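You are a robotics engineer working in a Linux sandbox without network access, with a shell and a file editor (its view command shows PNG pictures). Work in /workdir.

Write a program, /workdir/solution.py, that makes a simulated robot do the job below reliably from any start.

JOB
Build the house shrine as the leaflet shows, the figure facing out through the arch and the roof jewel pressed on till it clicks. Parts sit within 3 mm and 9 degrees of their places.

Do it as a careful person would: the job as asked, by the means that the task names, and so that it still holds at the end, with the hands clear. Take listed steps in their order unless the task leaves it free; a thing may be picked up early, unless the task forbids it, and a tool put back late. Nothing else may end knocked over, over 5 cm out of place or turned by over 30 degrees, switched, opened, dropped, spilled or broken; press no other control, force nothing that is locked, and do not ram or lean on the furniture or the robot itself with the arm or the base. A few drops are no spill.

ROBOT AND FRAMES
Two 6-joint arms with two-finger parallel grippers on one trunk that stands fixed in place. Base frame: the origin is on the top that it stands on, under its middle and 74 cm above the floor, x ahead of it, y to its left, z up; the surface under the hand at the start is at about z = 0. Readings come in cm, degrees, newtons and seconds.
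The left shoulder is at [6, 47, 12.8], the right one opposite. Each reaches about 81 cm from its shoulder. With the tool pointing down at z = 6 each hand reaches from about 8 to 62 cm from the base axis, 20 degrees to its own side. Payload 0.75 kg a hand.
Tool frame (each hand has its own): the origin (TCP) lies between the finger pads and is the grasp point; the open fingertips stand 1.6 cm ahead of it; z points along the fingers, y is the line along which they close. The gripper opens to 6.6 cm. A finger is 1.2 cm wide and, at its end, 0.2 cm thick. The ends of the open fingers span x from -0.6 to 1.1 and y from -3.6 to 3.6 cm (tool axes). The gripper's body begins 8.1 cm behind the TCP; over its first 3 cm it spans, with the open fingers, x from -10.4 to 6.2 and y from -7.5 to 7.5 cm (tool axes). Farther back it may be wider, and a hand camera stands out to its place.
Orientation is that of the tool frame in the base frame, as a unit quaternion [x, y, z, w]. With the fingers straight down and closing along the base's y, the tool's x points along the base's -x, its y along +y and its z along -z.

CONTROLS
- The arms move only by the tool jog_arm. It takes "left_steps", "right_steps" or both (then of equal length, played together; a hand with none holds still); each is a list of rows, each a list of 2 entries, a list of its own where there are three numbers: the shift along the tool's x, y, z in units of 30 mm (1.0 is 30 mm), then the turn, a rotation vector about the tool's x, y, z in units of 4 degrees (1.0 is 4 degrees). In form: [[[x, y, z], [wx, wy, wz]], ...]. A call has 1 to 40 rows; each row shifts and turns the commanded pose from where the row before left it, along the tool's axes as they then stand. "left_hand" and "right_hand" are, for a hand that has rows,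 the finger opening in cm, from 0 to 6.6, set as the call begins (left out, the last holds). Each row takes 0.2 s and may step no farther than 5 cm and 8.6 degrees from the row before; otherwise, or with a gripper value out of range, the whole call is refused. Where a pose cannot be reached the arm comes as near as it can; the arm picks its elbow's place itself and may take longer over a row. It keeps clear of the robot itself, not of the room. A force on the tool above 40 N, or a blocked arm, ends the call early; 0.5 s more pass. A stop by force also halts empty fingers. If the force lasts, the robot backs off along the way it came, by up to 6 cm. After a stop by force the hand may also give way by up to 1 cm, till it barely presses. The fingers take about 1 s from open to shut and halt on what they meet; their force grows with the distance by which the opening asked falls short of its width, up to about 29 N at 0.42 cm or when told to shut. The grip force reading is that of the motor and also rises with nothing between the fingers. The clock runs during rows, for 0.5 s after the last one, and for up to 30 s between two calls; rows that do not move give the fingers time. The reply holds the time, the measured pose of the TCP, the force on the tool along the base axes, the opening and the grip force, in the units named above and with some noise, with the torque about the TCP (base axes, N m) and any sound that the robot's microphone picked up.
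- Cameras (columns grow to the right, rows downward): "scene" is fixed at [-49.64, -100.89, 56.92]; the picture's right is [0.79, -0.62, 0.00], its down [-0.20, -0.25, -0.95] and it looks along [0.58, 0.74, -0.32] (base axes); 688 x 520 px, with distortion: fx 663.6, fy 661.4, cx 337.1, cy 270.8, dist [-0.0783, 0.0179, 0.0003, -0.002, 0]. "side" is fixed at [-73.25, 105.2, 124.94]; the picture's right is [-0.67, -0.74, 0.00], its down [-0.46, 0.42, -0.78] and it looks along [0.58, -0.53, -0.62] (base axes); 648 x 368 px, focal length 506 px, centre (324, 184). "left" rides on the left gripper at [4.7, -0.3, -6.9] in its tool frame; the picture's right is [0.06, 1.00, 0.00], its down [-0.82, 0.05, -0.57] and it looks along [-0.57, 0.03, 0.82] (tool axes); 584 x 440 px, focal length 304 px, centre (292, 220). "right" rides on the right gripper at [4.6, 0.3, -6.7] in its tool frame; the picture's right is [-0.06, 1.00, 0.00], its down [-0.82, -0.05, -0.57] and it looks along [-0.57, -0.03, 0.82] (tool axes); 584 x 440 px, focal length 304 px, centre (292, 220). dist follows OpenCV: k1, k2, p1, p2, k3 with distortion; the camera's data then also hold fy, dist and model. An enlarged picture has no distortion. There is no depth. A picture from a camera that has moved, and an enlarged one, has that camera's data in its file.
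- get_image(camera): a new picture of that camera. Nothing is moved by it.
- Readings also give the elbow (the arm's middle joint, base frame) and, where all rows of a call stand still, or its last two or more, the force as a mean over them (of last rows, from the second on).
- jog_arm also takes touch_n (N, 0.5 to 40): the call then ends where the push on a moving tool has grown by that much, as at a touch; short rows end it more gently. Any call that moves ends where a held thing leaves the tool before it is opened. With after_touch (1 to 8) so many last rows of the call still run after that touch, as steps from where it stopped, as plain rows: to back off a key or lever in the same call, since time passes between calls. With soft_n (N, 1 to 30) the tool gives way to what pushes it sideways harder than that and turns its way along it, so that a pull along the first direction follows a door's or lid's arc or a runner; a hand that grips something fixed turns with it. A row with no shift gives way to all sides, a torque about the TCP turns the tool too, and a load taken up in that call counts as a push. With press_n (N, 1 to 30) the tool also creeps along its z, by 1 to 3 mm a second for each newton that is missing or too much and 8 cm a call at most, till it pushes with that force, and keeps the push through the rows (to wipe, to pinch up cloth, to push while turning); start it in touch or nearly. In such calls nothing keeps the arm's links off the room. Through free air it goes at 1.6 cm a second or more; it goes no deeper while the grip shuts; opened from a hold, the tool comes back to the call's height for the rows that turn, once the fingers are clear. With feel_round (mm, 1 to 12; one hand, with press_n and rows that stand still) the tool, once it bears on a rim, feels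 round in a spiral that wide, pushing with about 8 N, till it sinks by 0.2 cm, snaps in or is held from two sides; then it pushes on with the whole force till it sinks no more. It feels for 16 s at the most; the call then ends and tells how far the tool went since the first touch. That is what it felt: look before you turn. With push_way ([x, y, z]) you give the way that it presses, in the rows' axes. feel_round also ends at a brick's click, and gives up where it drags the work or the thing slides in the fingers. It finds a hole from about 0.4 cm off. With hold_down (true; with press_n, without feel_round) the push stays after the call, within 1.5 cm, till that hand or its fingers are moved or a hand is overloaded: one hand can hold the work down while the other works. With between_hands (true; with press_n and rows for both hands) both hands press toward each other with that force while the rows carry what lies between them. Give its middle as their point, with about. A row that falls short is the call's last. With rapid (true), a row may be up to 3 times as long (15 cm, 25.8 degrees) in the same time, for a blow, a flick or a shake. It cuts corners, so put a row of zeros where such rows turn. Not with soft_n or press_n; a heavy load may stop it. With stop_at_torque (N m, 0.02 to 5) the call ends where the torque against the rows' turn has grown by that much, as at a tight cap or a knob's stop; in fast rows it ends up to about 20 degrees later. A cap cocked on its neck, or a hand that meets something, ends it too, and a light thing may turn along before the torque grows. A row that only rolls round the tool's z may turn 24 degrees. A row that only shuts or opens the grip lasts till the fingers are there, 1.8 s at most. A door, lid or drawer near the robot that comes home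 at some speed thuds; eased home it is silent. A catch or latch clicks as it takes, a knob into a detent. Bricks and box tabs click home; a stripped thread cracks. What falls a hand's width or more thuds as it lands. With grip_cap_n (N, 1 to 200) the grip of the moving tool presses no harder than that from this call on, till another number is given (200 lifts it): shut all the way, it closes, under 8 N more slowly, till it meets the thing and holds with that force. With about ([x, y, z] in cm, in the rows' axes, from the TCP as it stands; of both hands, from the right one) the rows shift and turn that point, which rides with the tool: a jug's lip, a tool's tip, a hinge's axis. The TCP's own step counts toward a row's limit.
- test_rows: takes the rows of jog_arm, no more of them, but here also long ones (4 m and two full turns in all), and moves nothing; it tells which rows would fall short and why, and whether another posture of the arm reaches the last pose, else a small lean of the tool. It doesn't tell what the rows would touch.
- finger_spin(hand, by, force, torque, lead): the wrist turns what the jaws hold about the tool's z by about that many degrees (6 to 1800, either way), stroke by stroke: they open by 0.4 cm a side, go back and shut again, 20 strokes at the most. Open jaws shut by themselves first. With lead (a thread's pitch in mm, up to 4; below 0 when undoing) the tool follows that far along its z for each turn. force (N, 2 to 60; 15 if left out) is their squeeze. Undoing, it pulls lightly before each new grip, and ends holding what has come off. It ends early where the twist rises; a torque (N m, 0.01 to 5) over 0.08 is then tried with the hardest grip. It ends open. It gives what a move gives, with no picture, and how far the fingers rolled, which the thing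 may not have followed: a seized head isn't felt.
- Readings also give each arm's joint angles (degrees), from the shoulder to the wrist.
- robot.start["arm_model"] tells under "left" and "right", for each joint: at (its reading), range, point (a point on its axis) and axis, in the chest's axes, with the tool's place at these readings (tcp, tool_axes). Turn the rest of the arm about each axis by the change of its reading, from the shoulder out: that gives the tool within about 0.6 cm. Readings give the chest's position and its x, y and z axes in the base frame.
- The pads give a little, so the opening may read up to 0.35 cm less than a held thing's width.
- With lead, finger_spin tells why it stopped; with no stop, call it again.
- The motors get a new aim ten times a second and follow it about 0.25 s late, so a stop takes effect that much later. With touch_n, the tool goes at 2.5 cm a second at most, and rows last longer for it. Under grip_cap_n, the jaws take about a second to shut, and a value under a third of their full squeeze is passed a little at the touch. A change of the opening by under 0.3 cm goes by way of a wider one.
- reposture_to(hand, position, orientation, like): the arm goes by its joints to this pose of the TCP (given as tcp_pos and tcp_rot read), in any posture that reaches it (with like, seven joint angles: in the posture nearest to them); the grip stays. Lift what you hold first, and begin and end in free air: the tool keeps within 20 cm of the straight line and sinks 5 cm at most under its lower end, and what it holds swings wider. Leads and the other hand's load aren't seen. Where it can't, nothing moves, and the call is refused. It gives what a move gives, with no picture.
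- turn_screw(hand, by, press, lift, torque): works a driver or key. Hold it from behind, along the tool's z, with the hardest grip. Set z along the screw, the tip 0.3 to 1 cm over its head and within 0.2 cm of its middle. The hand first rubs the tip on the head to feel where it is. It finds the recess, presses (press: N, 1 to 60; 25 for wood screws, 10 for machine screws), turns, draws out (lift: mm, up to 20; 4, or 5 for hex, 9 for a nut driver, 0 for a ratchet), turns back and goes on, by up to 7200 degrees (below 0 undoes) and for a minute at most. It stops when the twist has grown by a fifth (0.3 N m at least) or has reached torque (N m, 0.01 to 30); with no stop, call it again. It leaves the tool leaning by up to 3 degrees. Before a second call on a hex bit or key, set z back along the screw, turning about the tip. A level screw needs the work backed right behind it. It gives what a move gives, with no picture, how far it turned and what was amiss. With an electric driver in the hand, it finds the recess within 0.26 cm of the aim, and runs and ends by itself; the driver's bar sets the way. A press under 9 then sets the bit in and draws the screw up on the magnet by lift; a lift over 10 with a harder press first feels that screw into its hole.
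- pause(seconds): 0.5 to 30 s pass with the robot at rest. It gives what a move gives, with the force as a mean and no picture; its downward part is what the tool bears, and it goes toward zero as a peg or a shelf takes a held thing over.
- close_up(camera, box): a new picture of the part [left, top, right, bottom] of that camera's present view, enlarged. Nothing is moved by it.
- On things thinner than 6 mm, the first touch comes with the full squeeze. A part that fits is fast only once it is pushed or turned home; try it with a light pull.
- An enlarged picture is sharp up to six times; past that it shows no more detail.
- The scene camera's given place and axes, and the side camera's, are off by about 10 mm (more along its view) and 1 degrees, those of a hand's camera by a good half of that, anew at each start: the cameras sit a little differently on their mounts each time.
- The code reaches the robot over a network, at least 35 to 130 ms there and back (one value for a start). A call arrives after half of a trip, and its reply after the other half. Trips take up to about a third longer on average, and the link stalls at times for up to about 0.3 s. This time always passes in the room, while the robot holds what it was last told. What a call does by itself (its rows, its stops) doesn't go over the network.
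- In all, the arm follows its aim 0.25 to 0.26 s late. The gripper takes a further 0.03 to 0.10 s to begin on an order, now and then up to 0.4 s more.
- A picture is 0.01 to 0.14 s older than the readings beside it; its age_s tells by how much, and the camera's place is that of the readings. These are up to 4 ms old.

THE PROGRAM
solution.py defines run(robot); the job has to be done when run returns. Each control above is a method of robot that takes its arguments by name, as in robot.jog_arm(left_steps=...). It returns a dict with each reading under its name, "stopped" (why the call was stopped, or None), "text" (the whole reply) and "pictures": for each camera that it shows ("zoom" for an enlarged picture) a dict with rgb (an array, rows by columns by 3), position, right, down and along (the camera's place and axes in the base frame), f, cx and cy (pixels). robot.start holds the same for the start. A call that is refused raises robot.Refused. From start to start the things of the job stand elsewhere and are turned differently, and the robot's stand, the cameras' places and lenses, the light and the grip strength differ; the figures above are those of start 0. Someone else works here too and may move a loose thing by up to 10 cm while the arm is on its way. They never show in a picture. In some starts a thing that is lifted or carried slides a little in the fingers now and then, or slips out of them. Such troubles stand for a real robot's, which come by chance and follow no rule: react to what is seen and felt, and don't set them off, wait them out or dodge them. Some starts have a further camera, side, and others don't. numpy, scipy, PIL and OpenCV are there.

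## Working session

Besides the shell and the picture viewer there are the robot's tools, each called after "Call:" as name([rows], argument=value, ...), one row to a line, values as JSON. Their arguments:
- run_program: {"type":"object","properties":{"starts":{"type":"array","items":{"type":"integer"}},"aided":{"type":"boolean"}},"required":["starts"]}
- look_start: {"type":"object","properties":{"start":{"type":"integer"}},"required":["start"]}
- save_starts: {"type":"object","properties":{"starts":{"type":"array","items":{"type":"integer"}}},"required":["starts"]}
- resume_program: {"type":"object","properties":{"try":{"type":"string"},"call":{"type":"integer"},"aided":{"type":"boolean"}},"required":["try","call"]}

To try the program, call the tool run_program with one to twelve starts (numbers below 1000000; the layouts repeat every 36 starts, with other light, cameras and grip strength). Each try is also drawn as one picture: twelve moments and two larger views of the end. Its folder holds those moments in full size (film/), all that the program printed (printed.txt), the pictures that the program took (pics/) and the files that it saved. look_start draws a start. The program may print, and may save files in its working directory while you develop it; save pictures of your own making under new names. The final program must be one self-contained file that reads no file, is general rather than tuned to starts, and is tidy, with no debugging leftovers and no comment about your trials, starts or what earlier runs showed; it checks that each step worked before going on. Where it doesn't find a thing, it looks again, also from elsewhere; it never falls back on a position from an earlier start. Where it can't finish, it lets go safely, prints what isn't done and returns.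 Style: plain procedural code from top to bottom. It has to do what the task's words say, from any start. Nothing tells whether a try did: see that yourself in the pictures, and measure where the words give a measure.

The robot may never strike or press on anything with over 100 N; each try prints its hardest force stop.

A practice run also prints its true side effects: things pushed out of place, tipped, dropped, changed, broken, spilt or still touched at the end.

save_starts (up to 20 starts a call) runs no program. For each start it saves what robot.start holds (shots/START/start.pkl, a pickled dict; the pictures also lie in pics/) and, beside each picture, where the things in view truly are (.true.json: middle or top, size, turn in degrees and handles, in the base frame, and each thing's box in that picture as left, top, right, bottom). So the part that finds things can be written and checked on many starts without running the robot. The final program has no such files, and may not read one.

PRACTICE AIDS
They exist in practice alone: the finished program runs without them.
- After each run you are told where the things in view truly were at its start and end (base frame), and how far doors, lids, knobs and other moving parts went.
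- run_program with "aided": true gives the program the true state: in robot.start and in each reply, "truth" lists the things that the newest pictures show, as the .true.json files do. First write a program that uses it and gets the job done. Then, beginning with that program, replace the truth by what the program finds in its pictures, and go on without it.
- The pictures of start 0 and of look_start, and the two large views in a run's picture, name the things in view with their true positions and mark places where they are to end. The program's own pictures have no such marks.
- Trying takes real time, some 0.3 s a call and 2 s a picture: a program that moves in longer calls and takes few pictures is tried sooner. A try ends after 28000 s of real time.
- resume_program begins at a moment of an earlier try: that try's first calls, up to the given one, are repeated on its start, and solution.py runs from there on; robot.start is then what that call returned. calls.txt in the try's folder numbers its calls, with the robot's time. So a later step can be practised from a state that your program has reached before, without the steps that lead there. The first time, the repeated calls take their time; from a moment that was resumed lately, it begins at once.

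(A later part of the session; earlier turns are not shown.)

```bash
cd /workdir; cat src/c_vision.py src/h_learn.py
```

```text
# ---------------------------------------------------------------- fitting models to pictures

COLOURS = dict(table=(125, 122, 116), red=(175, 55, 45), pit=(95, 25, 22), gold=(200, 150, 45), tan=(175, 145, 95),
               brown=(52, 40, 38), robe=(120, 52, 32), slate=(58, 58, 62), black=(32, 30, 30), paper=(200, 196, 190))
STUFFS = list(COLOURS)
KINDS = np.array([3, 0, 0, 1, 1, 2, 0, 2, 2, 3])
OPPONENT = np.array([[0.25, 0.25, 0.25], [1.0, -1.0, 0.0], [0.4, 0.4, -0.8]], np.float32)
SHADES = np.array([COLOURS[s] for s in STUFFS]) @ OPPONENT.T
RECENT = []


def project(view, points):
    c = (np.asarray(points, float) - view['T'][:3, 3]) @ view['T'][:3, :3]
    return c[..., :2] / np.maximum(c[..., 2:], 0.3) * view['f'] + view['c']


def rays(view, pixels):
    d = (np.asarray(pixels, float) - view['c']) / view['f']
    return np.concatenate([d, np.ones(d.shape[:-1] + (1,))], -1) @ view['T'][:3, :3].T


def on_level(view, pixels, z):
    d = rays(view, pixels)
    return view['T'][:3, 3] + d * (z - view['T'][2, 3]) / np.minimum(d[..., 2:], -1e-3)


def cast(view, pixels, scene):
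    """What each pixel shows of the scene, a list of (model, pose): depth, entry, material, normal."""
    (u, v), count = np.float32(pixels).T.copy(), len(pixels)
    depth, owner, stuff, normal = np.full(count, 1e3), np.full(count, -1), np.zeros(count, int), np.zeros((count, 3))
    for n, (model, T) in enumerate(scene):
        local = dict(view, T=inv(T) @ view['T'])
        d, uv = rays(local, pixels).T.copy(), project(local, np.concatenate([piece['points'] for piece in model]))
        starts = np.cumsum([0] + [len(piece['points']) for piece in model[:-1]])
        for piece, (u0, v0), (u1, v1) in zip(model, np.minimum.reduceat(uv, starts).tolist(), np.maximum.reduceat(uv, starts).tolist()):
            near = np.flatnonzero((u >= u0) & (u <= u1) & (v >= v0) & (v <= v1))
            if not len(near):
                continue
            N = piece['planes'][:, :3]
            outside = N @ local['T'][:3, 3] + piece['planes'][:, 3]
            front, closing = outside > 0, (N / -(outside[:, None] + 1e-12)) @ d[:, near]
            if front.any():
                entry = closing[front].min(0)
                hit = (entry > closing[~front].max(0)) & (entry * depth[near] > 1)
                i = near[hit]
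                depth[i], owner[i], stuff[i] = 1 / entry[hit], n, STUFFS.index(piece['stuff'])
                normal[i] = (N[front] @ T[:3, :3].T)[closing[front][:, hit].argmin(0)]
    return depth, owner, stuff, normal


def outline(view, model, T, others=(), spacing=5.0):
    """Points along the model's visible edges, with their picture normals and the colour step expected there."""
    eye = apply(inv(T), view['T'][:3, 3])
    ends, source = [], []
    for n, piece in enumerate(model):
        front = piece['planes'][:, :3] @ eye + piece['planes'][:, 3] > 0
        e = piece['edges']
        e = e[(front[e[:, 2]] != front[e[:, 3]]) | (front[e[:, 2]] & piece['sharp'])]
        ends.append(piece['points'][e[:, :2]])
        source.append(np.c_[np.full(len(e), n), e[:, :2]])
    ends, source = np.concatenate(ends), np.concatenate(source)
    uv = project(view, apply(T, ends))
    length = np.linalg.norm(uv[:, 1] - uv[:, 0], axis=1)
    count = np.diff(np.r_[0, np.round(np.cumsum(np.minimum(length, 1500) / spacing))]).astype(int)
    edge = np.repeat(np.arange(len(ends)), count)
    t = (np.arange(len(edge)) - np.repeat(np.cumsum(count) - count, count) + 0.5) / count[edge]
    points = ends[edge, 0] + t[:, None] * (ends[edge, 1] - ends[edge, 0])
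    across = unit(uv[edge, 1] - uv[edge, 0])[:, ::-1] * (1, -1)
    world = apply(T, points)
    at = project(view, world)
    far = (world - view['T'][:3, 3]) @ view['T'][:3, 2]
    keep = np.flatnonzero(np.all((at > 4) & (at < np.array(view['img'].shape[1::-1]) - 5), axis=1) & (far > 1))
    points, across, at, far, edge, t = (a[keep] for a in (points, across, at, far, edge, t))
    scene = [(model, T)] + list(others)
    depth, owner, stuff, normal = (a.reshape((4, len(at)) + a.shape[1:]) for a in cast(
        view, np.concatenate([at + k * across for k in (-0.4, 0.4, -3, 3)]), scene))
    hidden = (depth[:2] < far - 0.25).any(0) | ((owner > 0) & (depth < far - 0.25)).any(0)
    own = ((owner[:2] == 0) & (np.abs(depth[:2] - far) < 0.6)).any(0)
    differs = (stuff[0] != stuff[1]) | (np.sum(normal[0] * normal[1], axis=1) < 0.7)
    keep = ~hidden & own & differs
    step, kinds = SHADES[stuff[1]] - SHADES[stuff[0]], KINDS[stuff[:2].T]
    round_ = np.array([piece['round'] for piece in model])[source[edge, 0]]
    return dict(points=points[keep], across=across[keep], step=step[keep], kinds=kinds[keep], round=round_[keep], source=source[edge][keep], t=t[keep])


def cached(view, key, make):
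    """A picture derived from the view; the latest few are kept."""
    if key not in view['layers']:
        view['layers'][key] = make()
        RECENT.append((view['layers'], key))
        if len(RECENT) > 20:
            layers, old = RECENT.pop(0)
            layers.pop(old, None)
    return view['layers'][key]


def layer(view, blur):
    """The picture in opponent colours, smoothed."""
    return cached(view, blur, lambda: cv2.GaussianBlur(view['img'].astype(np.float32) @ OPPONENT.T, (0, 0), blur))


def sample(image, pixels):
    pixels = (pixels - 0.5).astype(np.float32)
    return cv2.remap(image, pixels[..., 0], pixels[..., 1], cv2.INTER_LINEAR, borderMode=cv2.BORDER_REPLICATE)


def edge_likeness(change, step):
    """The size of changes of colour, counted less where they go against each mark's expected step."""
    size = np.sqrt(np.einsum('...k,...k', change, change))
    agree = np.einsum('...k,...k', change, np.float32(unit(step))) / (size + 1e-6)
    return size * np.where(np.any(step, axis=-1), np.clip(0.25 + 1.25 * agree, 0.1, 1), np.float32(0.7))


def edge_strength(view, marks, at, reach):
    """How much each place along each normal looks like the expected edge."""
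    stride = max(0.5, reach / 16)
    offsets = np.arange(-reach - stride, reach + 1.5 * stride, stride)
    line = at[:, None] + offsets[None, :, None] * marks['across'][:, None]
    image = layer(view, 0.8 if stride < 1 else 1.5)
    side = marks['across'][:, None, ::-1] * (1.5, -1.5)
    profile = (sample(image, line) + sample(image, line + side) + sample(image, line - side)) / 3
    slope = (profile[:, 2:] - profile[:, :-2]) / np.float32(2 * stride) / (profile[:, :, 0].mean(1) + 25)[:, None, None]
    return offsets[1:-1], edge_likeness(slope, marks['step'][:, None])


def match(view, marks, T, reach):
    """For each mark, the offset of the likeliest edge within reach, and a weight."""
    at = project(view, apply(T, marks['points']))
    offsets, raw = edge_strength(view, marks, at, reach)
    peak = np.zeros(raw.shape, bool)
    peak[:, 1:-1] = (raw[:, 1:-1] >= raw[:, :-2]) & (raw[:, 1:-1] > raw[:, 2:])
    score = peak * raw / (raw + 0.05) * np.exp(-0.5 * (offsets / (0.8 * reach)) ** 2)
    i, k = np.arange(len(at)), np.clip(score.argmax(1), 1, len(offsets) - 2)
    a, b, c = raw[i, k - 1], raw[i, k], raw[i, k + 1]
    offset = offsets[k] + np.clip(0.5 * (a - c) / np.minimum(a - 2 * b + c, -1e-9), -1, 1) * (offsets[1] - offsets[0])
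    weight = peak[i, k] * np.clip((b - 0.008) / 0.03, 0, 1)
    return at + offset[:, None] * marks['across'], weight


def pixel_rates(view, points, across, centre):
    """How far points move along their picture normals for a shift of their body and a turn about centre."""
    R = view['T'][:3, :3]
    c = (points - view['T'][:3, 3]) @ R
    g = np.c_[across, -np.sum(across * c[:, :2], axis=1) / c[:, 2]] * (view['f'] / c[:, 2:]) @ R.T
    return np.c_[g, np.cross(points - centre, g)]


def levered(lever, axes=np.eye(3)):
    """The step of a pose for a shift along and a turn about axes that lie at lever from its origin."""
    A = np.kron(np.eye(2), axes)
    A[:3, 3:] = np.cross(lever, axes.T).T
    return A


def spread(shift, turn, axes=np.eye(3), lever=(0, 0, 0)):
    """The covariance of a pose known to so many cm and degrees."""
    A = levered(lever, axes)
    return A @ np.diag(np.r_[np.broadcast_to(shift, 3), np.radians(np.broadcast_to(turn, 3))] ** 2) @ A.T


def body(model, T, doubt):
    """A model to be fitted, with the guess at its pose and that guess's covariance."""
    return dict(model=model, T=T, guess=T, doubt=doubt, held=False, share=0.0)


def placed(b, view):
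    """A body's pose when the picture was taken: a held one has drifted with its hand since."""
    return view['drift'] @ b['T'] if b['held'] else b['T']


def move_view(view, M):
    view['T'], view['hand'] = M @ view['T'], [(model, M @ T) for model, T in view['hand']]


def loose_cameras(views, point):
    """Bodies by which several views may give a little about a point."""
    return [body(None, pose(point), spread(0.15, 0.35)) for _ in views if len(views) > 1]


def fit(views, bodies, others=(), cameras=(), reaches=(6, 4, 3, 2.5)):
    """Refine the bodies' poses, and those of the cameras if given, on the edges of the views. A held body comes first, and
    rides with the last camera. Each body is told the share of its edges that was found. Gives the covariance of all poses."""
    everything = bodies + list(cameras)
    links = np.eye(6 * len(everything))
    if bodies[0]['held']:
        links[:6, -6:] = -levered((cameras[-1]['T'] - bodies[0]['T'])[:3, 3])
    prior = links.T @ block_diag(*[np.linalg.inv(b['doubt']) for b in everything]) @ links
    for reach in reaches:
        found = []
        for (i, b), (j, view) in product(enumerate(bodies), enumerate(views)):
            rest = [(c['model'], c['T']) for c in bodies if c is not b]
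            marks = outline(view, b['model'], placed(b, view), rest + list(others) + view['hand'])
            if len(marks['t']) > 5 and (i == 0 or view['anchored']):
                found.append((i, j, marks) + match(view, marks, placed(b, view), reach))
        for _ in range(4):
            H, g = prior.copy(), prior @ np.concatenate([between(b['T'], b['guess']) for b in everything])
            tally = np.zeros((len(bodies), len(views), 2))
            for i, j, marks, target, weight in found:
                T = placed(bodies[i], views[j])
                points = apply(T, marks['points'])
                miss = np.sum((target - project(views[j], points)) * marks['across'], axis=1)
                J = np.zeros((len(miss), len(everything), 6))
                J[:, i] = pixel_rates(views[j], points, marks['across'], T[:3, 3])
                J[:, i, 3:] -= np.outer(marks['round'] * (J[:, i, 3:] @ T[:3, 2]), T[:3, 2])
                if cameras:
                    J[:, len(bodies) + j] = -pixel_rates(views[j], points, marks['across'], cameras[j]['T'][:3, 3])
                J, w = J.reshape(len(miss), -1), weight / (1 + (miss / (0.3 * reach)) ** 2) ** 2 / (1.0 + 0.02 * len(miss))
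                H, g = H + J.T @ (J * w[:, None]), g + J.T @ (w * miss)
                tally[i, j] = np.sum(weight * (np.abs(miss) < 1.5)), len(miss)
            for n, (b, step) in enumerate(zip(everything, np.linalg.solve(H, g).reshape(-1, 6))):
                b['T'], before = nudge(b['T'], step), b['T']
                if n >= len(bodies):
                    move_view(views[n - len(bodies)], b['T'] @ inv(before))
    for b, counts in zip(bodies, tally):
        b['share'], b['counts'] = counts[:, 0].sum() / max(counts[:, 1].sum(), 10), counts
    return np.linalg.inv(H)


def ramp(x, low, high):
    return np.clip((x - low) / (high - low), 0, 1)


def sharp_tints(view):
    r, g, b = cv2.split(cv2.GaussianBlur(view['img'].astype(np.float32), (0, 0), 0.7) / view['white'])
    warm, sunny = (r - g) / (r + g + 0.25), (g - b) / (g + b + 0.25)
    lit = ramp(r, 0.36, 0.5)
    red = ramp(warm, 0.08, 0.16) * ramp(warm - 0.8 * sunny, -0.02, 0.04) * lit
    yellow = ramp(sunny, 0.05, 0.11) * (lit - red)
    dark = ramp(-(r + g + b) / 3, -0.66, -0.46) * (1 - red - yellow)
    return cv2.merge([red, yellow, dark, ramp(b, 0.9, 1.6)])


def tints(view, blur):
    """How reddish, yellowish, dark and bright each pixel is."""
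    return cached(view, ('tints', blur), lambda: cv2.GaussianBlur(cached(view, 'tints', lambda: sharp_tints(view)), (0, 0), blur))


def agreement(view, marks, T, steps, width):
    """For each step of the pose, how well the tints on both sides of the outline suit the model, and how marked an edge lies between them."""
    use = slice(None, None, 1 + len(marks['t']) // 160)
    arms, kinds, step = marks['points'][use] @ T[:3, :3].T, marks['kinds'][use], marks['step'][use]
    if len(arms) < 4:
        return np.zeros((2, len(steps)))
    turns = Rotation.from_rotvec(steps[:, 3:]).as_matrix()
    at = np.float32(project(view, arms @ turns.transpose(0, 2, 1) + (T[:3, 3] + steps[:, :3])[:, None]))
    across, blur = np.float32(marks['across'][use] * width), round(width * 0.5, 1)
    inside = np.all((at > 0) & (at < view['img'].shape[1::-1]), axis=2)
    wanted = np.diff(np.eye(4)[kinds] * (1, 1, 1, 0), axis=1)[:, 0]
    size = np.abs(wanted).sum(1, keepdims=True)
    change = sample(tints(view, blur), at + across) - sample(tints(view, blur), at - across)
    suits = np.sum(inside * np.einsum('hnk,nk->hn', change, np.float32(wanted / np.maximum(size, 1))), axis=1) / max(np.sum(size > 0), 1)
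    ahead, behind = (sample(layer(view, blur), at + across * side) for side in (0.7, -0.7))
    raw = edge_likeness((ahead - behind) / ((ahead + behind)[..., :1] / 2 + 25), step)
    return np.array([suits, np.mean(inside * raw / (raw + 0.2), axis=1)])


def search(views, b, others=(), widths=(6, 4, 2.5, 1.6)):
    """Move a body to the pose near its guess whose outline best suits the pictures."""
    dice = np.random.default_rng(0)
    root, prior = np.linalg.cholesky(b['doubt']).T, np.linalg.inv(b['doubt'])
    steps = np.r_[np.zeros((1, 6)), dice.normal(size=(1500, 6)) @ root * dice.uniform(0.5, 1.4, (1500, 1))]
    for n, width in enumerate(widths):
        T, here = b['T'], between(b['guess'], b['T'])
        suits, edges = np.mean([agreement(v, outline(v, b['model'], T, list(others) + v['hand']), T, steps - here, width) for v in views], axis=0)
        order = np.argsort(0.004 * np.sum(steps @ prior * steps, axis=1) - 0.6 * suits - edges)[:20]
        b['T'], b['suits'], elite = nudge(b['guess'], steps[order[0]]), suits[order[0]], steps[order]
        steps = np.r_[elite, np.repeat(elite, 30, axis=0) + dice.normal(size=(600, 6)) @ root * 0.35 * 0.55 ** n]


def locate(views, model, guess, doubt, others=()):
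    """Search for a model near a guess, then fit it. Gives the body."""
    b = dict(body(model, guess, doubt), views=[dict(view) for view in views])
    search(views, b, others)
    fit(b['views'], [b], others, loose_cameras(views, b['T'][:3, 3]))
    return b


def likeness(view, model, T, others):
    """How well a posed model explains the edges and the tints of a picture."""
    scene, size = list(others) + view['hand'], np.array(view['img'].shape[1::-1])
    marks = outline(view, model, T, scene, 3)
    if len(marks['t']) < 6:
        return 0.0
    at = project(view, apply(T, marks['points']))
    edges = edge_strength(view, marks, at, 1.5)[1].max(1)
    pixels = np.stack(np.meshgrid(*np.linspace(*np.clip([at.min(0) - 6, at.max(0) + 6], 1, size - 1), 32).T), -1)
    _, owner, stuff, _ = cast(view, pixels.reshape(-1, 2), [(model, T)] + scene)
    wrong = np.abs(sample(tints(view, 1.0), pixels).reshape(-1, 4) - np.eye(4)[KINDS[stuff]]) @ (2, 4, 0, 0)
    return np.mean(edges / (edges + 0.03)) - np.mean(wrong * (owner == 0))


def recognise(views, model, guess, doubt, yaws, others=()):
    """Locate a model at each of several turns about its own axis; gives the likeliest body."""
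    first = locate(views, model, guess, doubt, others)
    if len(yaws) == 1:
        return first
    doubt = spread(np.minimum(np.sqrt(np.diag(doubt)[:3]), 0.25), (0.3, 0.3, 5))
    found = [locate(views, model, first['T'] @ flat(0, 0, 0, yaw), doubt, others) for yaw in yaws]
    best = max(found, key=lambda b: sum(likeness(view, model, b['T'], others) for view in b['views']))
    best['guess'] = best['T']
    fit(best['views'], [best], others, loose_cameras(views, best['T'][:3, 3]), (4, 4, 3, 2.5))
    return best


# ---------------------------------------------------------------- calibrating the arms on the base

def fit_mount(h, view):
    """Find how the camera sits on the gripper from where it sees the fingers."""
    arm = ARM[h]
    model = [solid(apply(inv(arm['mount']), piece['points']), 'black', False) for piece in fingers(arm['gap'], False)]
    views = [dict(v, T=np.eye(4), img=v['img'][:int(0.6 * len(v['img']))], layers={}, hand=[]) for v in view]
    found = body(model, np.eye(4), spread((0.4, 0.4, 0.8), 0.5))
    search(views, found)
    fit(views, [found])
    if found['share'] > 0.5:
        arm['mount'] = arm['mount'] @ inv(found['T'])


def refreshed(view):
    """The view as the present calibration places it."""
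    h = view['arm']
    tool = forward(h, view['read'] + ARM[h]['offset'])
    return dict(view, T=tool @ ARM[h]['mount'], hand=[(view['hand'][0][0], tool)], white=ARM[h]['white'])


def calibrate(views, mounts):
    """Adjust joint offsets, mounts and the base's place till all sightings of the base agree."""
    sigma = np.r_[np.tile(np.r_[1.5, 1.5, 1.5, 4, 4, 4, [0.08] * 3, [0.005] * 3, [0.12] * 3], 2), 50, 50, 5]
    for _ in range(6):
        x = np.concatenate([np.r_[ARM[h]['offset'], between(mounts[h], ARM[h]['mount']), SHOULDER[h] - NOMINAL[h]] for h in SIDE] + [np.zeros(3)])
        H, g = np.diag(sigma ** -2.0), -x / sigma ** 2
        for view in views:
            if 'sighting' in view:
                h = view['arm']
                tool, axes, points = chain(h, view['read'] + ARM[h]['offset'])
                eye = tool @ ARM[h]['mount']
                seen, R = eye @ view['sighting'], tool[:3, :3]
                J, first = np.zeros((6, 33)), 15 * (h == 'right')
                J[:, first:first + 6] = np.radians(np.vstack([np.cross(axes, seen[:3, 3] - points).T, axes.T]))
                J[:3, first + 6:first + 15] = np.c_[R, np.cross(R.T, seen[:3, 3] - eye[:3, 3]).T, np.eye(3)]
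                J[3:, first + 9:first + 12] = R
                J[[0, 1, 5], [30, 31, 32]] = -1
                miss, W = between(seen, THINGS['base']), np.linalg.inv(spread((0.06, 0.06, 0.08), (0.25, 0.25, 0.12)))
                W = W / (1 + np.sqrt(miss @ W @ miss) / 5)
                H, g = H + J.T @ W @ J, g + J.T @ W @ miss
        step = np.linalg.solve(H, g)
        for h, part in zip(SIDE, (step[:15], step[15:30])):
            ARM[h]['offset'] = ARM[h]['offset'] + part[:6]
            ARM[h]['command'] = ARM[h]['command'] + part[:6]
            ARM[h]['mount'] = nudge(ARM[h]['mount'], part[6:12])
            SHOULDER[h] += part[12:]
        THINGS['base'] = nudge(THINGS['base'], np.r_[step[30:32], 0, 0, 0, step[32]])
    take_in(LINK['reply'])


def sight_base(view, guesses, doubt):
    """Note in the view where it shows the base, as seen from the camera."""
    found = max((locate([view], SHAPES['base'], guess, doubt) for guess in guesses), key=lambda b: b['share'])
    T = found['T']
    shown = np.mean(np.all(np.abs(project(view, apply(T, block_corners('base'))) / view['img'].shape[1::-1] - 0.5) < 0.5, axis=1))
    if found['share'] > 0.72 and shown > 0.7:
        view['sighting'] = inv(view['T']) @ T
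        return T
    return None


def first_sight(view):
    """Search a single view for the base."""
    _, T = peaks(volume([view])[0], 'base')
    return sight_base(view, [T @ flat(0, 0, 0, yaw) for yaw in (0, 180)], spread(1.3, 4.0))


def around(x, y, z=0.0, size=8.0):
    return np.array([(x + i * size, y + j * size, z) for i, j in CORNERS])


def learn_arms():
    """Find the base, and calibrate both arms and cameras on it. Gives the views taken."""
    views, mounts = [], {h: ARM[h]['mount'] for h in SIDE}
    park('right')
    for h in SIDE:
        own, eyes = [], []
        for attempt in range(14):
            sighted = sum('sighting' in v for v in own)
            if sighted == 7:
                break
            points = apply(THINGS['base'], block_corners('base')) if 'base' in THINGS else around(28, 2, 0, 12)
            face(h, points, far=(30, 44), rise=(32, 80), unlike=eyes, skip=['base'])
            own.append(look(h))
            eyes.append(own[-1]['T'][:3, 3])
            ARM[h]['white'] = np.median([whiteness(v['img']) for v in own], axis=0).astype(np.float32)
            if attempt == 1:
                fit_mount(h, own)
                mounts[h] = ARM[h]['mount']
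            own[-1] = refreshed(own[-1])
            T = sight_base(own[-1], [THINGS['base']], spread(1.3, 2.5)) if sighted > 1 else first_sight(own[-1])
            if T is not None:
                THINGS.setdefault('base', flat(T[0, 3], T[1, 3], 0, yaw_of(T)))
                calibrate(views + own, mounts)
        if sum('sighting' in v for v in own) < 4:
            raise Trouble('the %s camera does not find the base' % h)
        views += own
        park(h)
    return [refreshed(v) for v in views]
```

```bash
cd /workdir; cat src/f_plan.py src/i_grip.py
```

```text
# ---------------------------------------------------------------- keeping clear of things

THINGS = {}
ROOM = dict(floor=15.0, wall=52.0)
DICE = np.random.default_rng(1)
FINGER_BALLS = [(x, y, z, r) for xs, y, z, r in (
    ((-0.1, 0.65), 0.13, 1.47, 0.13), ((-0.25, 0.27, 0.75), 0.33, 0.7, 0.26), ((-0.45, 0.75), 0.58, -0.3, 0.42), ((-0.7, 0.8), 0.85, -1.5, 0.6),
    ((-1, 1), 1.25, -3, 0.85), ((-1.5, 1.4), 1.5, -4.7, 1.15), ((-1.3, 1.3), 2.0, -6.8, 1.5)) for x in xs]
BODY_BALLS = [(0, y, -10, 2.3) for y in (-5.6, -2.8, 0, 2.8, 5.6)] + [
    (4.9, 0, -7.8, 1.8), (3.5, 0, -10.5, 2.5), (-4, 0, -12, 2.8), (-7.8, 0, -12.5, 3.4), (0, 0, -13.5, 3.8), (0, 0, -17, 3.4), (0, 0, -20.5, 3.6)]
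FIXED_BALLS = np.array([(-max(z - 10, 0) * 0.4, 0, z, 5.5 if z < 13 else 3.5) for z in range(3, 70, 5)]
                       + [(*SHOULDER[h][:2], z, r) for h in SIDE for z, r in ((-4, 12), (5, 7.5))])
BULK = np.array([(0, 0, 0, 1.5)] + BODY_BALLS)


def kind_of(name):
    return name.split()[0]


def block_corners(kind):
    return np.array([(i * a, j * b, z) for a, b, z0, z1, _ in BLOCKS[kind] for i, j in CORNERS for z in (z0, z1)])


def frame_points(kind):
    """Points along the edges of a kind's rough solids."""
    points = []
    for a, b, z0, z1, r in BLOCKS[kind]:
        grid = np.stack(np.meshgrid(*[np.linspace(-1, 1, 2 + int(n / 0.7)) for n in (a, b, (z1 - z0) / 2)]), -1).reshape(-1, 3)
        grid = grid[np.sum(np.abs(grid) == 1, axis=1) > 1]
        across = unit(grid[:, :2]) if r else grid[:, :2]
        points.append(np.c_[across * (a, b), z0 + (grid[:, 2] + 1) * (z1 - z0) / 2])
    return np.concatenate(points)


FRAMES = {kind: frame_points(kind) for kind in BLOCKS}


def hand_balls(gap, held=None):
    """Balls (x, y, z, radius) round the gripper and what it holds, in the tool frame."""
    balls = np.array([(x, s * (gap / 2 + y), z, r) for x, y, z, r in FINGER_BALLS for s in (-1, 1)] + BODY_BALLS)
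    if held:
        points = apply(held[1], FRAMES[kind_of(held[0])])
        balls = np.r_[balls, np.c_[points, np.zeros(len(points))]]
    return balls


def arm_balls(h, q, hand):
    """The balls of the hand and of the links, in the base frame."""
    T, _, points = chain(h, q)
    share = np.linspace(0, 1, 7)[:, None]
    upper, fore = points[1] + share * (points[2] - points[1]), points[2] + share[1:-1] * (points[3] - points[2])
    return np.c_[apply(T, hand[:, :3]), hand[:, 3]], np.r_[np.c_[upper, np.full(7, 4.8)], np.c_[fore, (4.2, 4, 3.4, 3.2, 3.2)]]


def obstacles(h, skip=(), things=None, partner=True):
    """What an arm has to avoid: rounded boxes, and balls."""
    frames, sizes = [pose((0, 0, 50))], [(0, 0, 0, 0)]
    for name, T in (THINGS if things is None else things).items():
        if name not in skip:
            for a, b, z0, z1, r in BLOCKS[kind_of(name)]:
                frames.append(inv(T @ pose((0, 0, (z0 + z1) / 2))))
                sizes.append((a, b, (z1 - z0) / 2, r))
    balls = [FIXED_BALLS]
    if partner:
        mate = ARM[other(h)]
        balls += arm_balls(other(h), mate['q'], hand_balls(mate['gap'], mate['held']))
    return dict(frames=np.array(frames), sizes=np.array(sizes), balls=np.concatenate(balls))


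def box_distance(points, space):
    """The distance of each point from the nearest rounded box."""
    local = np.abs(points @ space['frames'][:, :3, :3].transpose(0, 2, 1) + space['frames'][:, None, :3, 3])
    sizes = space['sizes'][:, None]
    side = local[..., :2] - sizes[..., :2] + sizes[..., 3:]
    side = np.linalg.norm(np.maximum(side, 0), axis=2) + np.minimum(side.max(2), 0) - sizes[..., 3]
    up = local[..., 2] - sizes[..., 2]
    return (np.hypot(np.maximum(side, 0), np.maximum(up, 0)) + np.minimum(np.maximum(side, up), 0)).min(0)


def ball_distance(a, b):
    return (cdist(a[:, :3], b[:, :3]) - a[:, 3:] - b[:, 3]).min()


def body_room(tools):
    """How far the gripper at tool poses stays from the trunk, and from the zones round the arms' feet that the robot keeps out of."""
    x, y, z = np.moveaxis(tools[..., :3, :3] @ BULK[:, :3].T + tools[..., :3, 3:], -2, 0)
    trunk = np.hypot(0.93 * (x + 0.4 * np.maximum(z - 10, 0)), y) - np.interp(z, (10, 18), (5.5, 3.5))
    foot = np.sqrt((x - 6) ** 2 + (np.abs(y) - 47) ** 2 + z ** 2) - 13.7
    return (trunk - BULK[:, 3]).min(-1), (foot - BULK[:, 3]).min(-1)


def clearance(h, q, hand, space):
    """The room left round an arm, and the room to the arms' feet and to what may stand on the table unseen (cm)."""
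    front, links = arm_balls(h, q, hand)
    balls = np.r_[front, links[7:]]
    height = balls[:, 2] - balls[:, 3]
    room = min(np.min(box_distance(balls[:, :3], space) - balls[:, 3]), ball_distance(balls, space['balls']),
               ball_distance(front, links[:9]), np.min(ROOM['wall'] - balls[:, 0] - balls[:, 3]), height[balls[:, 3] > 1].min())
    unseen = np.maximum(ROOM['floor'], np.minimum(np.abs(balls[:, 1]) - 48, 15))
    return np.array([room, min(np.min(height - unseen), body_room(forward(h, q))[1] + 1)])


def home(h):
    return inverse(h, pose((22, 33 * SIDE[h], 28), aim(-35 * SIDE[h])))


def route(h, goal, margin):
    """Legs of joint angles that take an arm to the goal with room to spare, or None."""
    arm, space = ARM[h], obstacles(h)
    hand, nodes = hand_balls(arm['gap'], arm['held']), [arm['q'], goal]
    ends = [clearance(h, q, hand, space) - 0.2 for q in nodes]

    def roomy(q):
        need = np.min([room + np.abs(q - end).max() * np.array([0.08, 0.2]) for room, end in zip(ends, nodes)], axis=0)
        return np.all(clearance(h, q, hand, space) > np.minimum(need, margin))

    def free(i, j):
        count = 2 + int(np.sum(np.abs(nodes[i] - nodes[j]) * (1, 1, 0.8, 0.5, 0.5, 0.2)) / 2.2)
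        return all(roomy(q) for q in DICE.permutation(np.linspace(nodes[i], nodes[j], count + 1)[1:-1]))

    known = {}
    for extra in (0, 40, 120, 240, 400):
        for n in range(extra):
            if n % 5 == 4:
                q = home(h) + DICE.normal(0, 15, 6)
            elif n % 3:
                share = np.clip(DICE.uniform(-0.3, 1.3), 0, 1)
                q = nodes[0] + share * (goal - nodes[0]) + DICE.normal((0, -8, -3, 0, 0, 0), (12, 12, 14, 15, 18, 15)) * (0.7 + extra / 200)
            else:
                q = inverse(h, moved(forward(h, nodes[n % 2]), DICE.normal((0, 0, 1), 0.55) * DICE.uniform(2, 14)))
            q = np.clip(q, LOWEST + arm['offset'], HIGHEST + arm['offset'])
            if roomy(q):
                nodes.append(q)
        scaled = np.array(nodes) * (1, 1, 0.8, 0.6, 0.6, 0.5)
        cost = cdist(scaled, scaled) + 12
        for (i, j), fine in known.items():
            cost[i, j] = cost[j, i] = cost[i, j] if fine else 0
        for _ in range(150):
            total, before = dijkstra(cost, indices=0, return_predecessors=True)
            if np.isinf(total[1]):
                break
            way = [1]
            while way[0]:
                way.insert(0, before[way[0]])
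            for i, j in zip(way, way[1:]):
                if (i, j) not in known:
                    known[i, j] = known[j, i] = free(i, j)
                if not known[i, j]:
                    cost[i, j] = cost[j, i] = 0
                    break
            else:
                return [[nodes[i]] for i in way[1:]]
    return None


def go(h, goal, rest=2, margins=(2.0, 3.5, 1.2)):
    """Take an arm round all obstacles to the goal. Tells whether it has got there."""
    for margin in margins:
        legs = route(h, goal, margin)
        if legs and follow(h, legs, rest, 0.8 if ARM[h]['held'] else 1.0):
            return True
    return False


def park(h):
    if np.abs(home(h) - ARM[h]['q']).max() > 5:
        go(h, home(h), 0)


def hidden_share(eye, points, space, more_balls):
    """How many of the points a box or a ball hides from the eye."""
    frames, sizes = space['frames'], space['sizes']
    half = sizes[:, None, :3] - sizes[:, None, 3:] * (0.15, 0.15, 0)
    start = points @ frames[:, :3, :3].transpose(0, 2, 1) + frames[:, None, :3, 3]
    way = (eye - points) @ frames[:, :3, :3].transpose(0, 2, 1) + 1e-9
    near, far = (-np.sign(way) * half - start) / way, (np.sign(way) * half - start) / way
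    hidden = ((near.max(2) < far.min(2)) & (near.max(2) > 0.01) & (near.max(2) < 1)).any(0)
    balls, way = np.r_[space['balls'], more_balls], eye - points
    arms = balls[:, None, :3] - points
    t = np.clip(np.sum(arms * way, axis=2) / np.sum(way * way, axis=1), 0, 1)
    return np.mean(hidden | (np.linalg.norm(arms - t[..., None] * way, axis=2) < balls[:, 3:]).any(0))


def vantages(h, points, far=(24, 38), rise=(25, 65), skip=(), unlike=(), spare=None):
    """Joint angles from which the hand's camera sees the points, the best first; unlike holds eyes to differ from."""
    arm, space, sight = ARM[h], obstacles(h), obstacles(h, skip)
    hand, centre, found = hand_balls(arm['gap'], arm['held']), np.mean(points, axis=0), []
    if spare is not None:
        space['balls'] = np.r_[space['balls'], spare]
    for _ in range(2500):
        back = turn_z(DICE.uniform(-np.pi, np.pi)) @ turn_y(-np.radians(DICE.uniform(*rise)))
        R = back @ turn_y(-np.pi / 2) @ turn_z(DICE.uniform(-np.pi, np.pi)) @ turn_z(np.pi / 2) @ turn_y(DICE.uniform(0, 0.4)) @ turn_z(-np.pi / 2)
        eye = centre + back[:, 0] * DICE.uniform(*far)
        T = pose(eye, R) @ inv(arm['mount'])
        q = inverse(h, T)
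        if slack(h, q) < 2 or abs(q[3]) > 100 or q[0] > 110 or clearance(h, q, hand, space).min() < 2.5:
            continue
        uv = project(camera(h, q), points)
        outside = np.mean(np.any((uv < 10) | (uv > arm['lens']['size'] - 10), axis=1))
        hidden = hidden_share(eye, points, sight, np.c_[apply(T, hand[:28, :3]), hand[:28, 3] * 1.3])
        if hidden + outside > 0.7:
            continue
        alike = max([0] + [(unit(eye - centre) @ unit(e - centre)) ** 2 for e in unlike])
        found.append((5 * (hidden + outside) + 3 * alike + np.abs(q - arm['q']).max() / 100, len(found), q))
        if len(found) == 120:
            break
    return [q for cost, _, q in sorted(found)]


def face(h, points, **wishes):
    """Move a hand to where its camera sees the points, if it can."""
    return any(go(h, q, 3, [2.0]) for q in vantages(h, points, **wishes)[:5])


# ---------------------------------------------------------------- choosing grips and places

RECESS = 0.6
# Where each part belongs on the base, in the leaflet's order.
SEATS = {
    'halo': flat(0, 5.7, DECK - 1), 'lotus': flat(0, PEG, DECK), 'figure': flat(0, PEG, DECK + 1.7),
    **{'post %d' % (n + 1): flat(4.5 * i, 3 + 4.5 * j, DECK - 1) for n, (i, j) in enumerate(CORNERS)},
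    'plain': flat(0, 7.5, DECK), 'lattice 1': flat(-4.5, 3, DECK, 90), 'lattice 2': flat(4.5, 3, DECK, 90), 'arch': flat(0, -1.5, DECK),
    'bowl': flat(0, -6.9, DECK - RECESS), 'candlestick 1': flat(-5, -6.9, DECK - RECESS), 'candlestick 2': flat(5, -6.9, DECK - RECESS),
    'lid': flat(0, -6.9, DECK - RECESS + 2.18), 'ceiling': flat(0, 3, DECK + 12), 'roof': flat(0, 3, DECK + 13), 'jewel': flat(0, 3, DECK + 18.12)}
ROUND, QUARTERS, HALVES = range(0, 360, 15), range(0, 360, 90), (0, 180)
TILTS = np.array([0, 12, 24, 36, -18])
Grip = namedtuple('Grip', 'tip width opening yaws turns depth')
# Height of the fingertips on the part, its width there, the opening beforehand, the directions of the grip,
# the turns of the part that make no difference, and how deep the part goes into its seat.
GRIPS = dict(
    base=Grip(2.45, 0.94, 2.8, QUARTERS, [0], 0.0), halo=Grip(8.2, 0.5, 2.2, [0], HALVES, 1.0),
    lotus=Grip(0.5, 4.35, 6.2, range(0, 90, 15), QUARTERS, 0.9), figure=Grip(3.7, 2.9, 5.2, ROUND, [0], 0.9),
    post=Grip(11.0, 1.8, 3.6, [0], QUARTERS, 1.0), plain=Grip(10.0, 0.5, 1.9, [0], HALVES, 12.0),
    lattice=Grip(8.6, 0.5, 2.2, [0], HALVES, 12.0), arch=Grip(10.4, 0.5, 2.2, [0], HALVES, 12.0),
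    bowl=Grip(1.5, 4.0, 6.0, [0], ROUND, RECESS), candlestick=Grip(4.7, 0.98, 3.0, [0], ROUND, RECESS),
    lid=Grip(1.75, 1.24, 3.2, [0], ROUND, 0.62), ceiling=Grip(1.15, 3.0, 5.0, [0], QUARTERS, 1.0),
    roof=Grip(3.9, 3.36, 5.4, [0], QUARTERS, 1.4), jewel=Grip(0.85, 2.25, 4.2, [0], ROUND, 0.9))
PINCH = np.array([0.27, 0.0, 1.6])
LIFT = 4.5
SHIFT_COST = 2.5
TIGHTEST = -0.15


def holds(kind):
    """The tool's poses in the frame of a part: one row for each grip, one column for each equivalent turn."""
    grip, rows = GRIPS[kind], []
    for yaw, tilt in product(grip.yaws, TILTS):
        R = aim(yaw, tilt)
        T = pose((0, PEG * (kind == 'base'), grip.tip + 0.5 * abs(R[2, 0]) + 0.4 * abs(R[2, 2])) - R @ (PINCH - (0, 0, 0.4)), R)
        rows.append([flat(0, 0, 0, turn) @ T for turn in grip.turns])
    return np.array(rows)


HOLDS = {kind: holds(kind) for kind in GRIPS}


def strain(h, tools, rise):
    """How awkward tool poses and the way up from them are for an arm; infinite where it cannot take them."""
    low, high, (trunk, foot) = inverse(h, tools), inverse(h, raised(tools, rise)), body_room(tools)
    cost = ((np.maximum(62 - high[..., 2], 0) / 24) ** 2 + (np.maximum(35 - low[..., 4], 0) / 15) ** 2 + (low[..., 3] / 90) ** 2
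            + (np.maximum(np.abs(low[..., 5]) - 150, 0) / 20) ** 2 + np.maximum(np.abs(low - high).max(-1) / rise - 4, 0) / 3
            + np.maximum(2 - trunk, 0) + 2 * np.maximum(1 - foot, 0))
    return np.where((np.minimum(slack(h, low), slack(h, high)) > 1) & (np.abs(low[..., 3]) < 110) & (trunk > 0), cost, np.inf)


def crowding(tools, rise, gap, space):
    """How little room the hand has at tool poses and on the way up from them; infinite where it has none."""
    balls, room = hand_balls(gap), np.inf
    for height in np.linspace(0, rise, 2 + int(rise / 3)):
        points = np.moveaxis(raised(tools, height)[..., :3, :] @ np.c_[balls[:, :3], np.ones(len(balls))].T, -1, -2)
        free = box_distance(points.reshape(-1, 3), space).reshape(points.shape[:-1])
        free = np.minimum(free, np.where(balls[:, 3] > 1, points[..., 2] - 0.5, 9)) - balls[:, 3]
        room = np.minimum(room, np.min(free - 0.6 * (balls[:, 3] > 1), axis=-1))
    return np.where(room > TIGHTEST, 0.5 / np.clip(room, 0.15, 2.0) + 20 * np.maximum(0.15 - room, 0), np.inf)


def seat_rise(name):
    return GRIPS[kind_of(name)].depth + 3.0


def room_costs(name, T, rise, things):
    """The cost of each grip and turn for the tilt that it needs and for the room that it has among the things."""
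    kind = kind_of(name)
    near = {n: P for n, P in things.items() if n != name and (n == 'leaflet' or norm(P[:2, 3] - T[:2, 3]) < 32)}
    tilts = np.tile(TILTS, len(GRIPS[kind].yaws))[:, None]
    return crowding(T @ HOLDS[kind], rise, GRIPS[kind].opening, obstacles('left', things=near, partner=False)) + (tilts / 70) ** 2


def costs(name, T, rise, things):
    """The cost of having a part in hand at a pose, for each arm, grip and turn."""
    return np.array([strain(h, T @ HOLDS[kind_of(name)], rise) for h in SIDE]) + room_costs(name, T, rise, things)


def fits_arm(h, name, tool, rise, things):
    """Whether the whole arm has room at a tool pose and above it."""
    hand, space = hand_balls(GRIPS[kind_of(name)].opening), obstacles(h, [name], things, partner=False)
    return all(clearance(h, inverse(h, raised(tool, z)), hand, space)[0] > TIGHTEST for z in (0, rise))


def choose_grip(name, target, rise, things, failed=()):
    """The cost, the arm and the hold that best suit both picking a part up and putting it at the target, unlike tool poses that failed."""
    hold, hands = HOLDS[kind_of(name)], list(SIDE)
    pick, place = costs(name, things[name], LIFT, things), costs(name, target, rise, things)
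    for tool in failed:
        pick += 4 * (np.sum((things[name] @ hold * tool)[..., :3, :3], axis=(-2, -1)) > 1 + 2 * np.cos(np.radians(20)))
    for _ in range(60):
        total = pick + place.min(2, keepdims=True)
        arm, grip, first = np.unravel_index(total.argmin(), total.shape)
        last = place[arm, grip].argmin()
        if np.isinf(total.min()):
            break
        if not fits_arm(hands[arm], name, target @ hold[grip, last], rise, things):
            place[arm, grip, last] = np.inf
        elif not fits_arm(hands[arm], name, things[name] @ hold[grip, first], LIFT, things):
            pick[arm, grip, first] = np.inf
        else:
            return total.min(), hands[arm], hold[grip, first]
    return np.inf, None, None


def foreseen(site, name):
    """The things as they will stand when it is a part's turn."""
    earlier = list(SEATS)[:list(SEATS).index(name)]
    return {**THINGS, 'base': site, **{part: site @ SEATS[part] for part in earlier}}


def covered(poses, name):
    """Points spread over the ground that a thing covers at each of some poses."""
    a, b = BLOCKS[kind_of(name)][0][:2]
    points = np.array(list(product(np.linspace(-a, a, 2 + int(a)), np.linspace(-b, b, 2 + int(b)), [0.5], [1])))
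    return (poses[..., :3, :] @ points.T).swapaxes(-1, -2)


def gaps(points, names):
    """How far each of an array of points stays from the named things."""
    space = obstacles('left', things={n: THINGS[n] for n in names}, partner=False)
    return box_distance(points.reshape(-1, 3), space).reshape(points.shape[:-1])


def way(A, B):
    """Poses on the straight way from one to another."""
    step = between(A, B)
    return np.array([nudge(A, step * share) for share in np.linspace(0, 1, 2 + int(norm(step[:3]) / 2 + norm(step[3:]) * 6))])


def resting_place(name, site):
    """A free place on the table, off the base's way to its site, where a part can be put down and taken to its seat from, or None."""
    kind, here, seat, later = kind_of(name), THINGS[name], site @ SEATS[name], foreseen(site, name)
    spots = GROUND[::6, ::6][free_ground([name])[::6, ::6]]
    swept = covered(way(THINGS['base'], site), 'base').reshape(-1, 3)
    room = np.minimum(gaps(spots, set(THINGS) - {name}), cdist(spots, swept).min(1) - 1) - BLOCKS[kind][0][0]
    keep = (room > 2.5) & (spots[:, 0] > 12) & (np.abs(spots[:, 1]) < 40)
    turns = range(0, 360 // len(GRIPS[kind].turns), 45)
    places = np.array([flat(x, y, 0, yaw) for x, y, _ in spots[keep] for yaw in turns])
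    there = np.array([strain(h, places[:, None, None] @ HOLDS[kind], LIFT) for h in SIDE]).min(3)
    total = 8 / np.minimum(np.repeat(room[keep], len(turns)), 8) + np.linalg.norm(places[:, :2, 3] - here[:2, 3], axis=1) / 50
    for T, rise, things in ((here, LIFT, THINGS), (seat, seat_rise(name), later)):
        total = total + (there + costs(name, T, rise, things).min(2)[:, None]).min((0, 2))
    for T in places[np.argsort(total)[:30]]:
        if choose_grip(name, T, LIFT, THINGS)[1] and choose_grip(name, seat, seat_rise(name), {**later, name: T})[1]:
            return T
    return None


def site_cost(site, blockers):
    """The cost of building at a site, and all small parts that have to be put elsewhere first."""
    total, blockers = 0.0, list(blockers)
    for name, seat in SEATS.items():
        things = {n: T for n, T in foreseen(site, name).items() if n == name or n not in blockers or T is not THINGS[n]}
        cost = np.inf if name in blockers else choose_grip(name, site @ seat, seat_rise(name), things)[0]
        if name in SMALL and cost > 3.5:
            aside = choose_grip(name, site @ seat, seat_rise(name), {**things, name: raised(site @ seat, 0.5)})[0]
            if name in blockers or aside + SHIFT_COST < cost:
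                cost, blockers = aside + SHIFT_COST, blockers + [name] * (name not in blockers)
        total += min(cost, 40)
    return total, blockers


def building_site():
    """The place for the base from which the arms best reach all seats, and the small parts that are in the way there."""
    here, fixed = THINGS['base'], set(THINGS) - set(SMALL) - {'base'}
    sites = np.array([here] + [flat(x, y, 0, yaw_of(here) + turn) for x, y, turn in product(range(16, 42, 2), range(-13, 11, 2), range(-24, 25, 12))])
    points = covered(sites, 'base')
    room = np.minimum(gaps(points, fixed), np.linalg.norm(points, axis=2) - 7).min(1)
    sites, room = (a[(room > 1.2) | (np.arange(len(room)) == 0)] for a in (sites, room))
    effort = 6 / np.clip(room, 1, 6) + [norm(between(here, T) * (1, 1, 1, 12, 12, 12)) / 12 + 1.5 * (n > 0) for n, T in enumerate(sites)]
    total = effort.copy()
    for name, seat in SEATS.items():
        things = foreseen(np.eye(4), name)
        built = {n: T for n, T in things.items() if T is not THINGS[n]}
        pick = costs(name, THINGS[name], LIFT, {n: T for n, T in things.items() if n not in built}).min(2)
        if name in SMALL:
            pick = np.minimum(pick, min(pick.min(), 9) + SHIFT_COST)
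        place = np.array([strain(h, (sites @ seat)[:, None, None] @ HOLDS[kind_of(name)], seat_rise(name)) for h in SIDE])
        place = place + room_costs(name, seat, seat_rise(name), built)
        total += np.minimum((place.min(3) + pick[:, None]).min((0, 2)), 40)
    options, checked = [], []
    for n in np.argsort(total)[:200]:
        swept = covered(way(here, sites[n]), 'base')
        if n == 0 or gaps(swept, fixed).min() > min(1.0, room[0] - 0.3):
            blockers = [name for name in SMALL if n and gaps(swept, [name]).min() < 1.2]
            options.append((total[n] + SHIFT_COST * len(blockers), n, blockers))
    for _, n, blockers in sorted(options):
        if len(checked) > 5 and min(checked)[0] < 45 or len(checked) > 20:
            break
        if all(norm(between(sites[n], sites[m]) * (1, 1, 1, 12, 12, 12)) > 3 for _, m, _ in checked):
            if n == 0 or choose_grip('base', sites[n], LIFT, {k: T for k, T in THINGS.items() if k not in blockers})[1]:
                cost, blockers = site_cost(sites[n], blockers)
                checked.append((cost + effort[n], n, blockers))
    _, n, blockers = min(checked, default=(0, 0, []))
    return sites[n], blockers
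```

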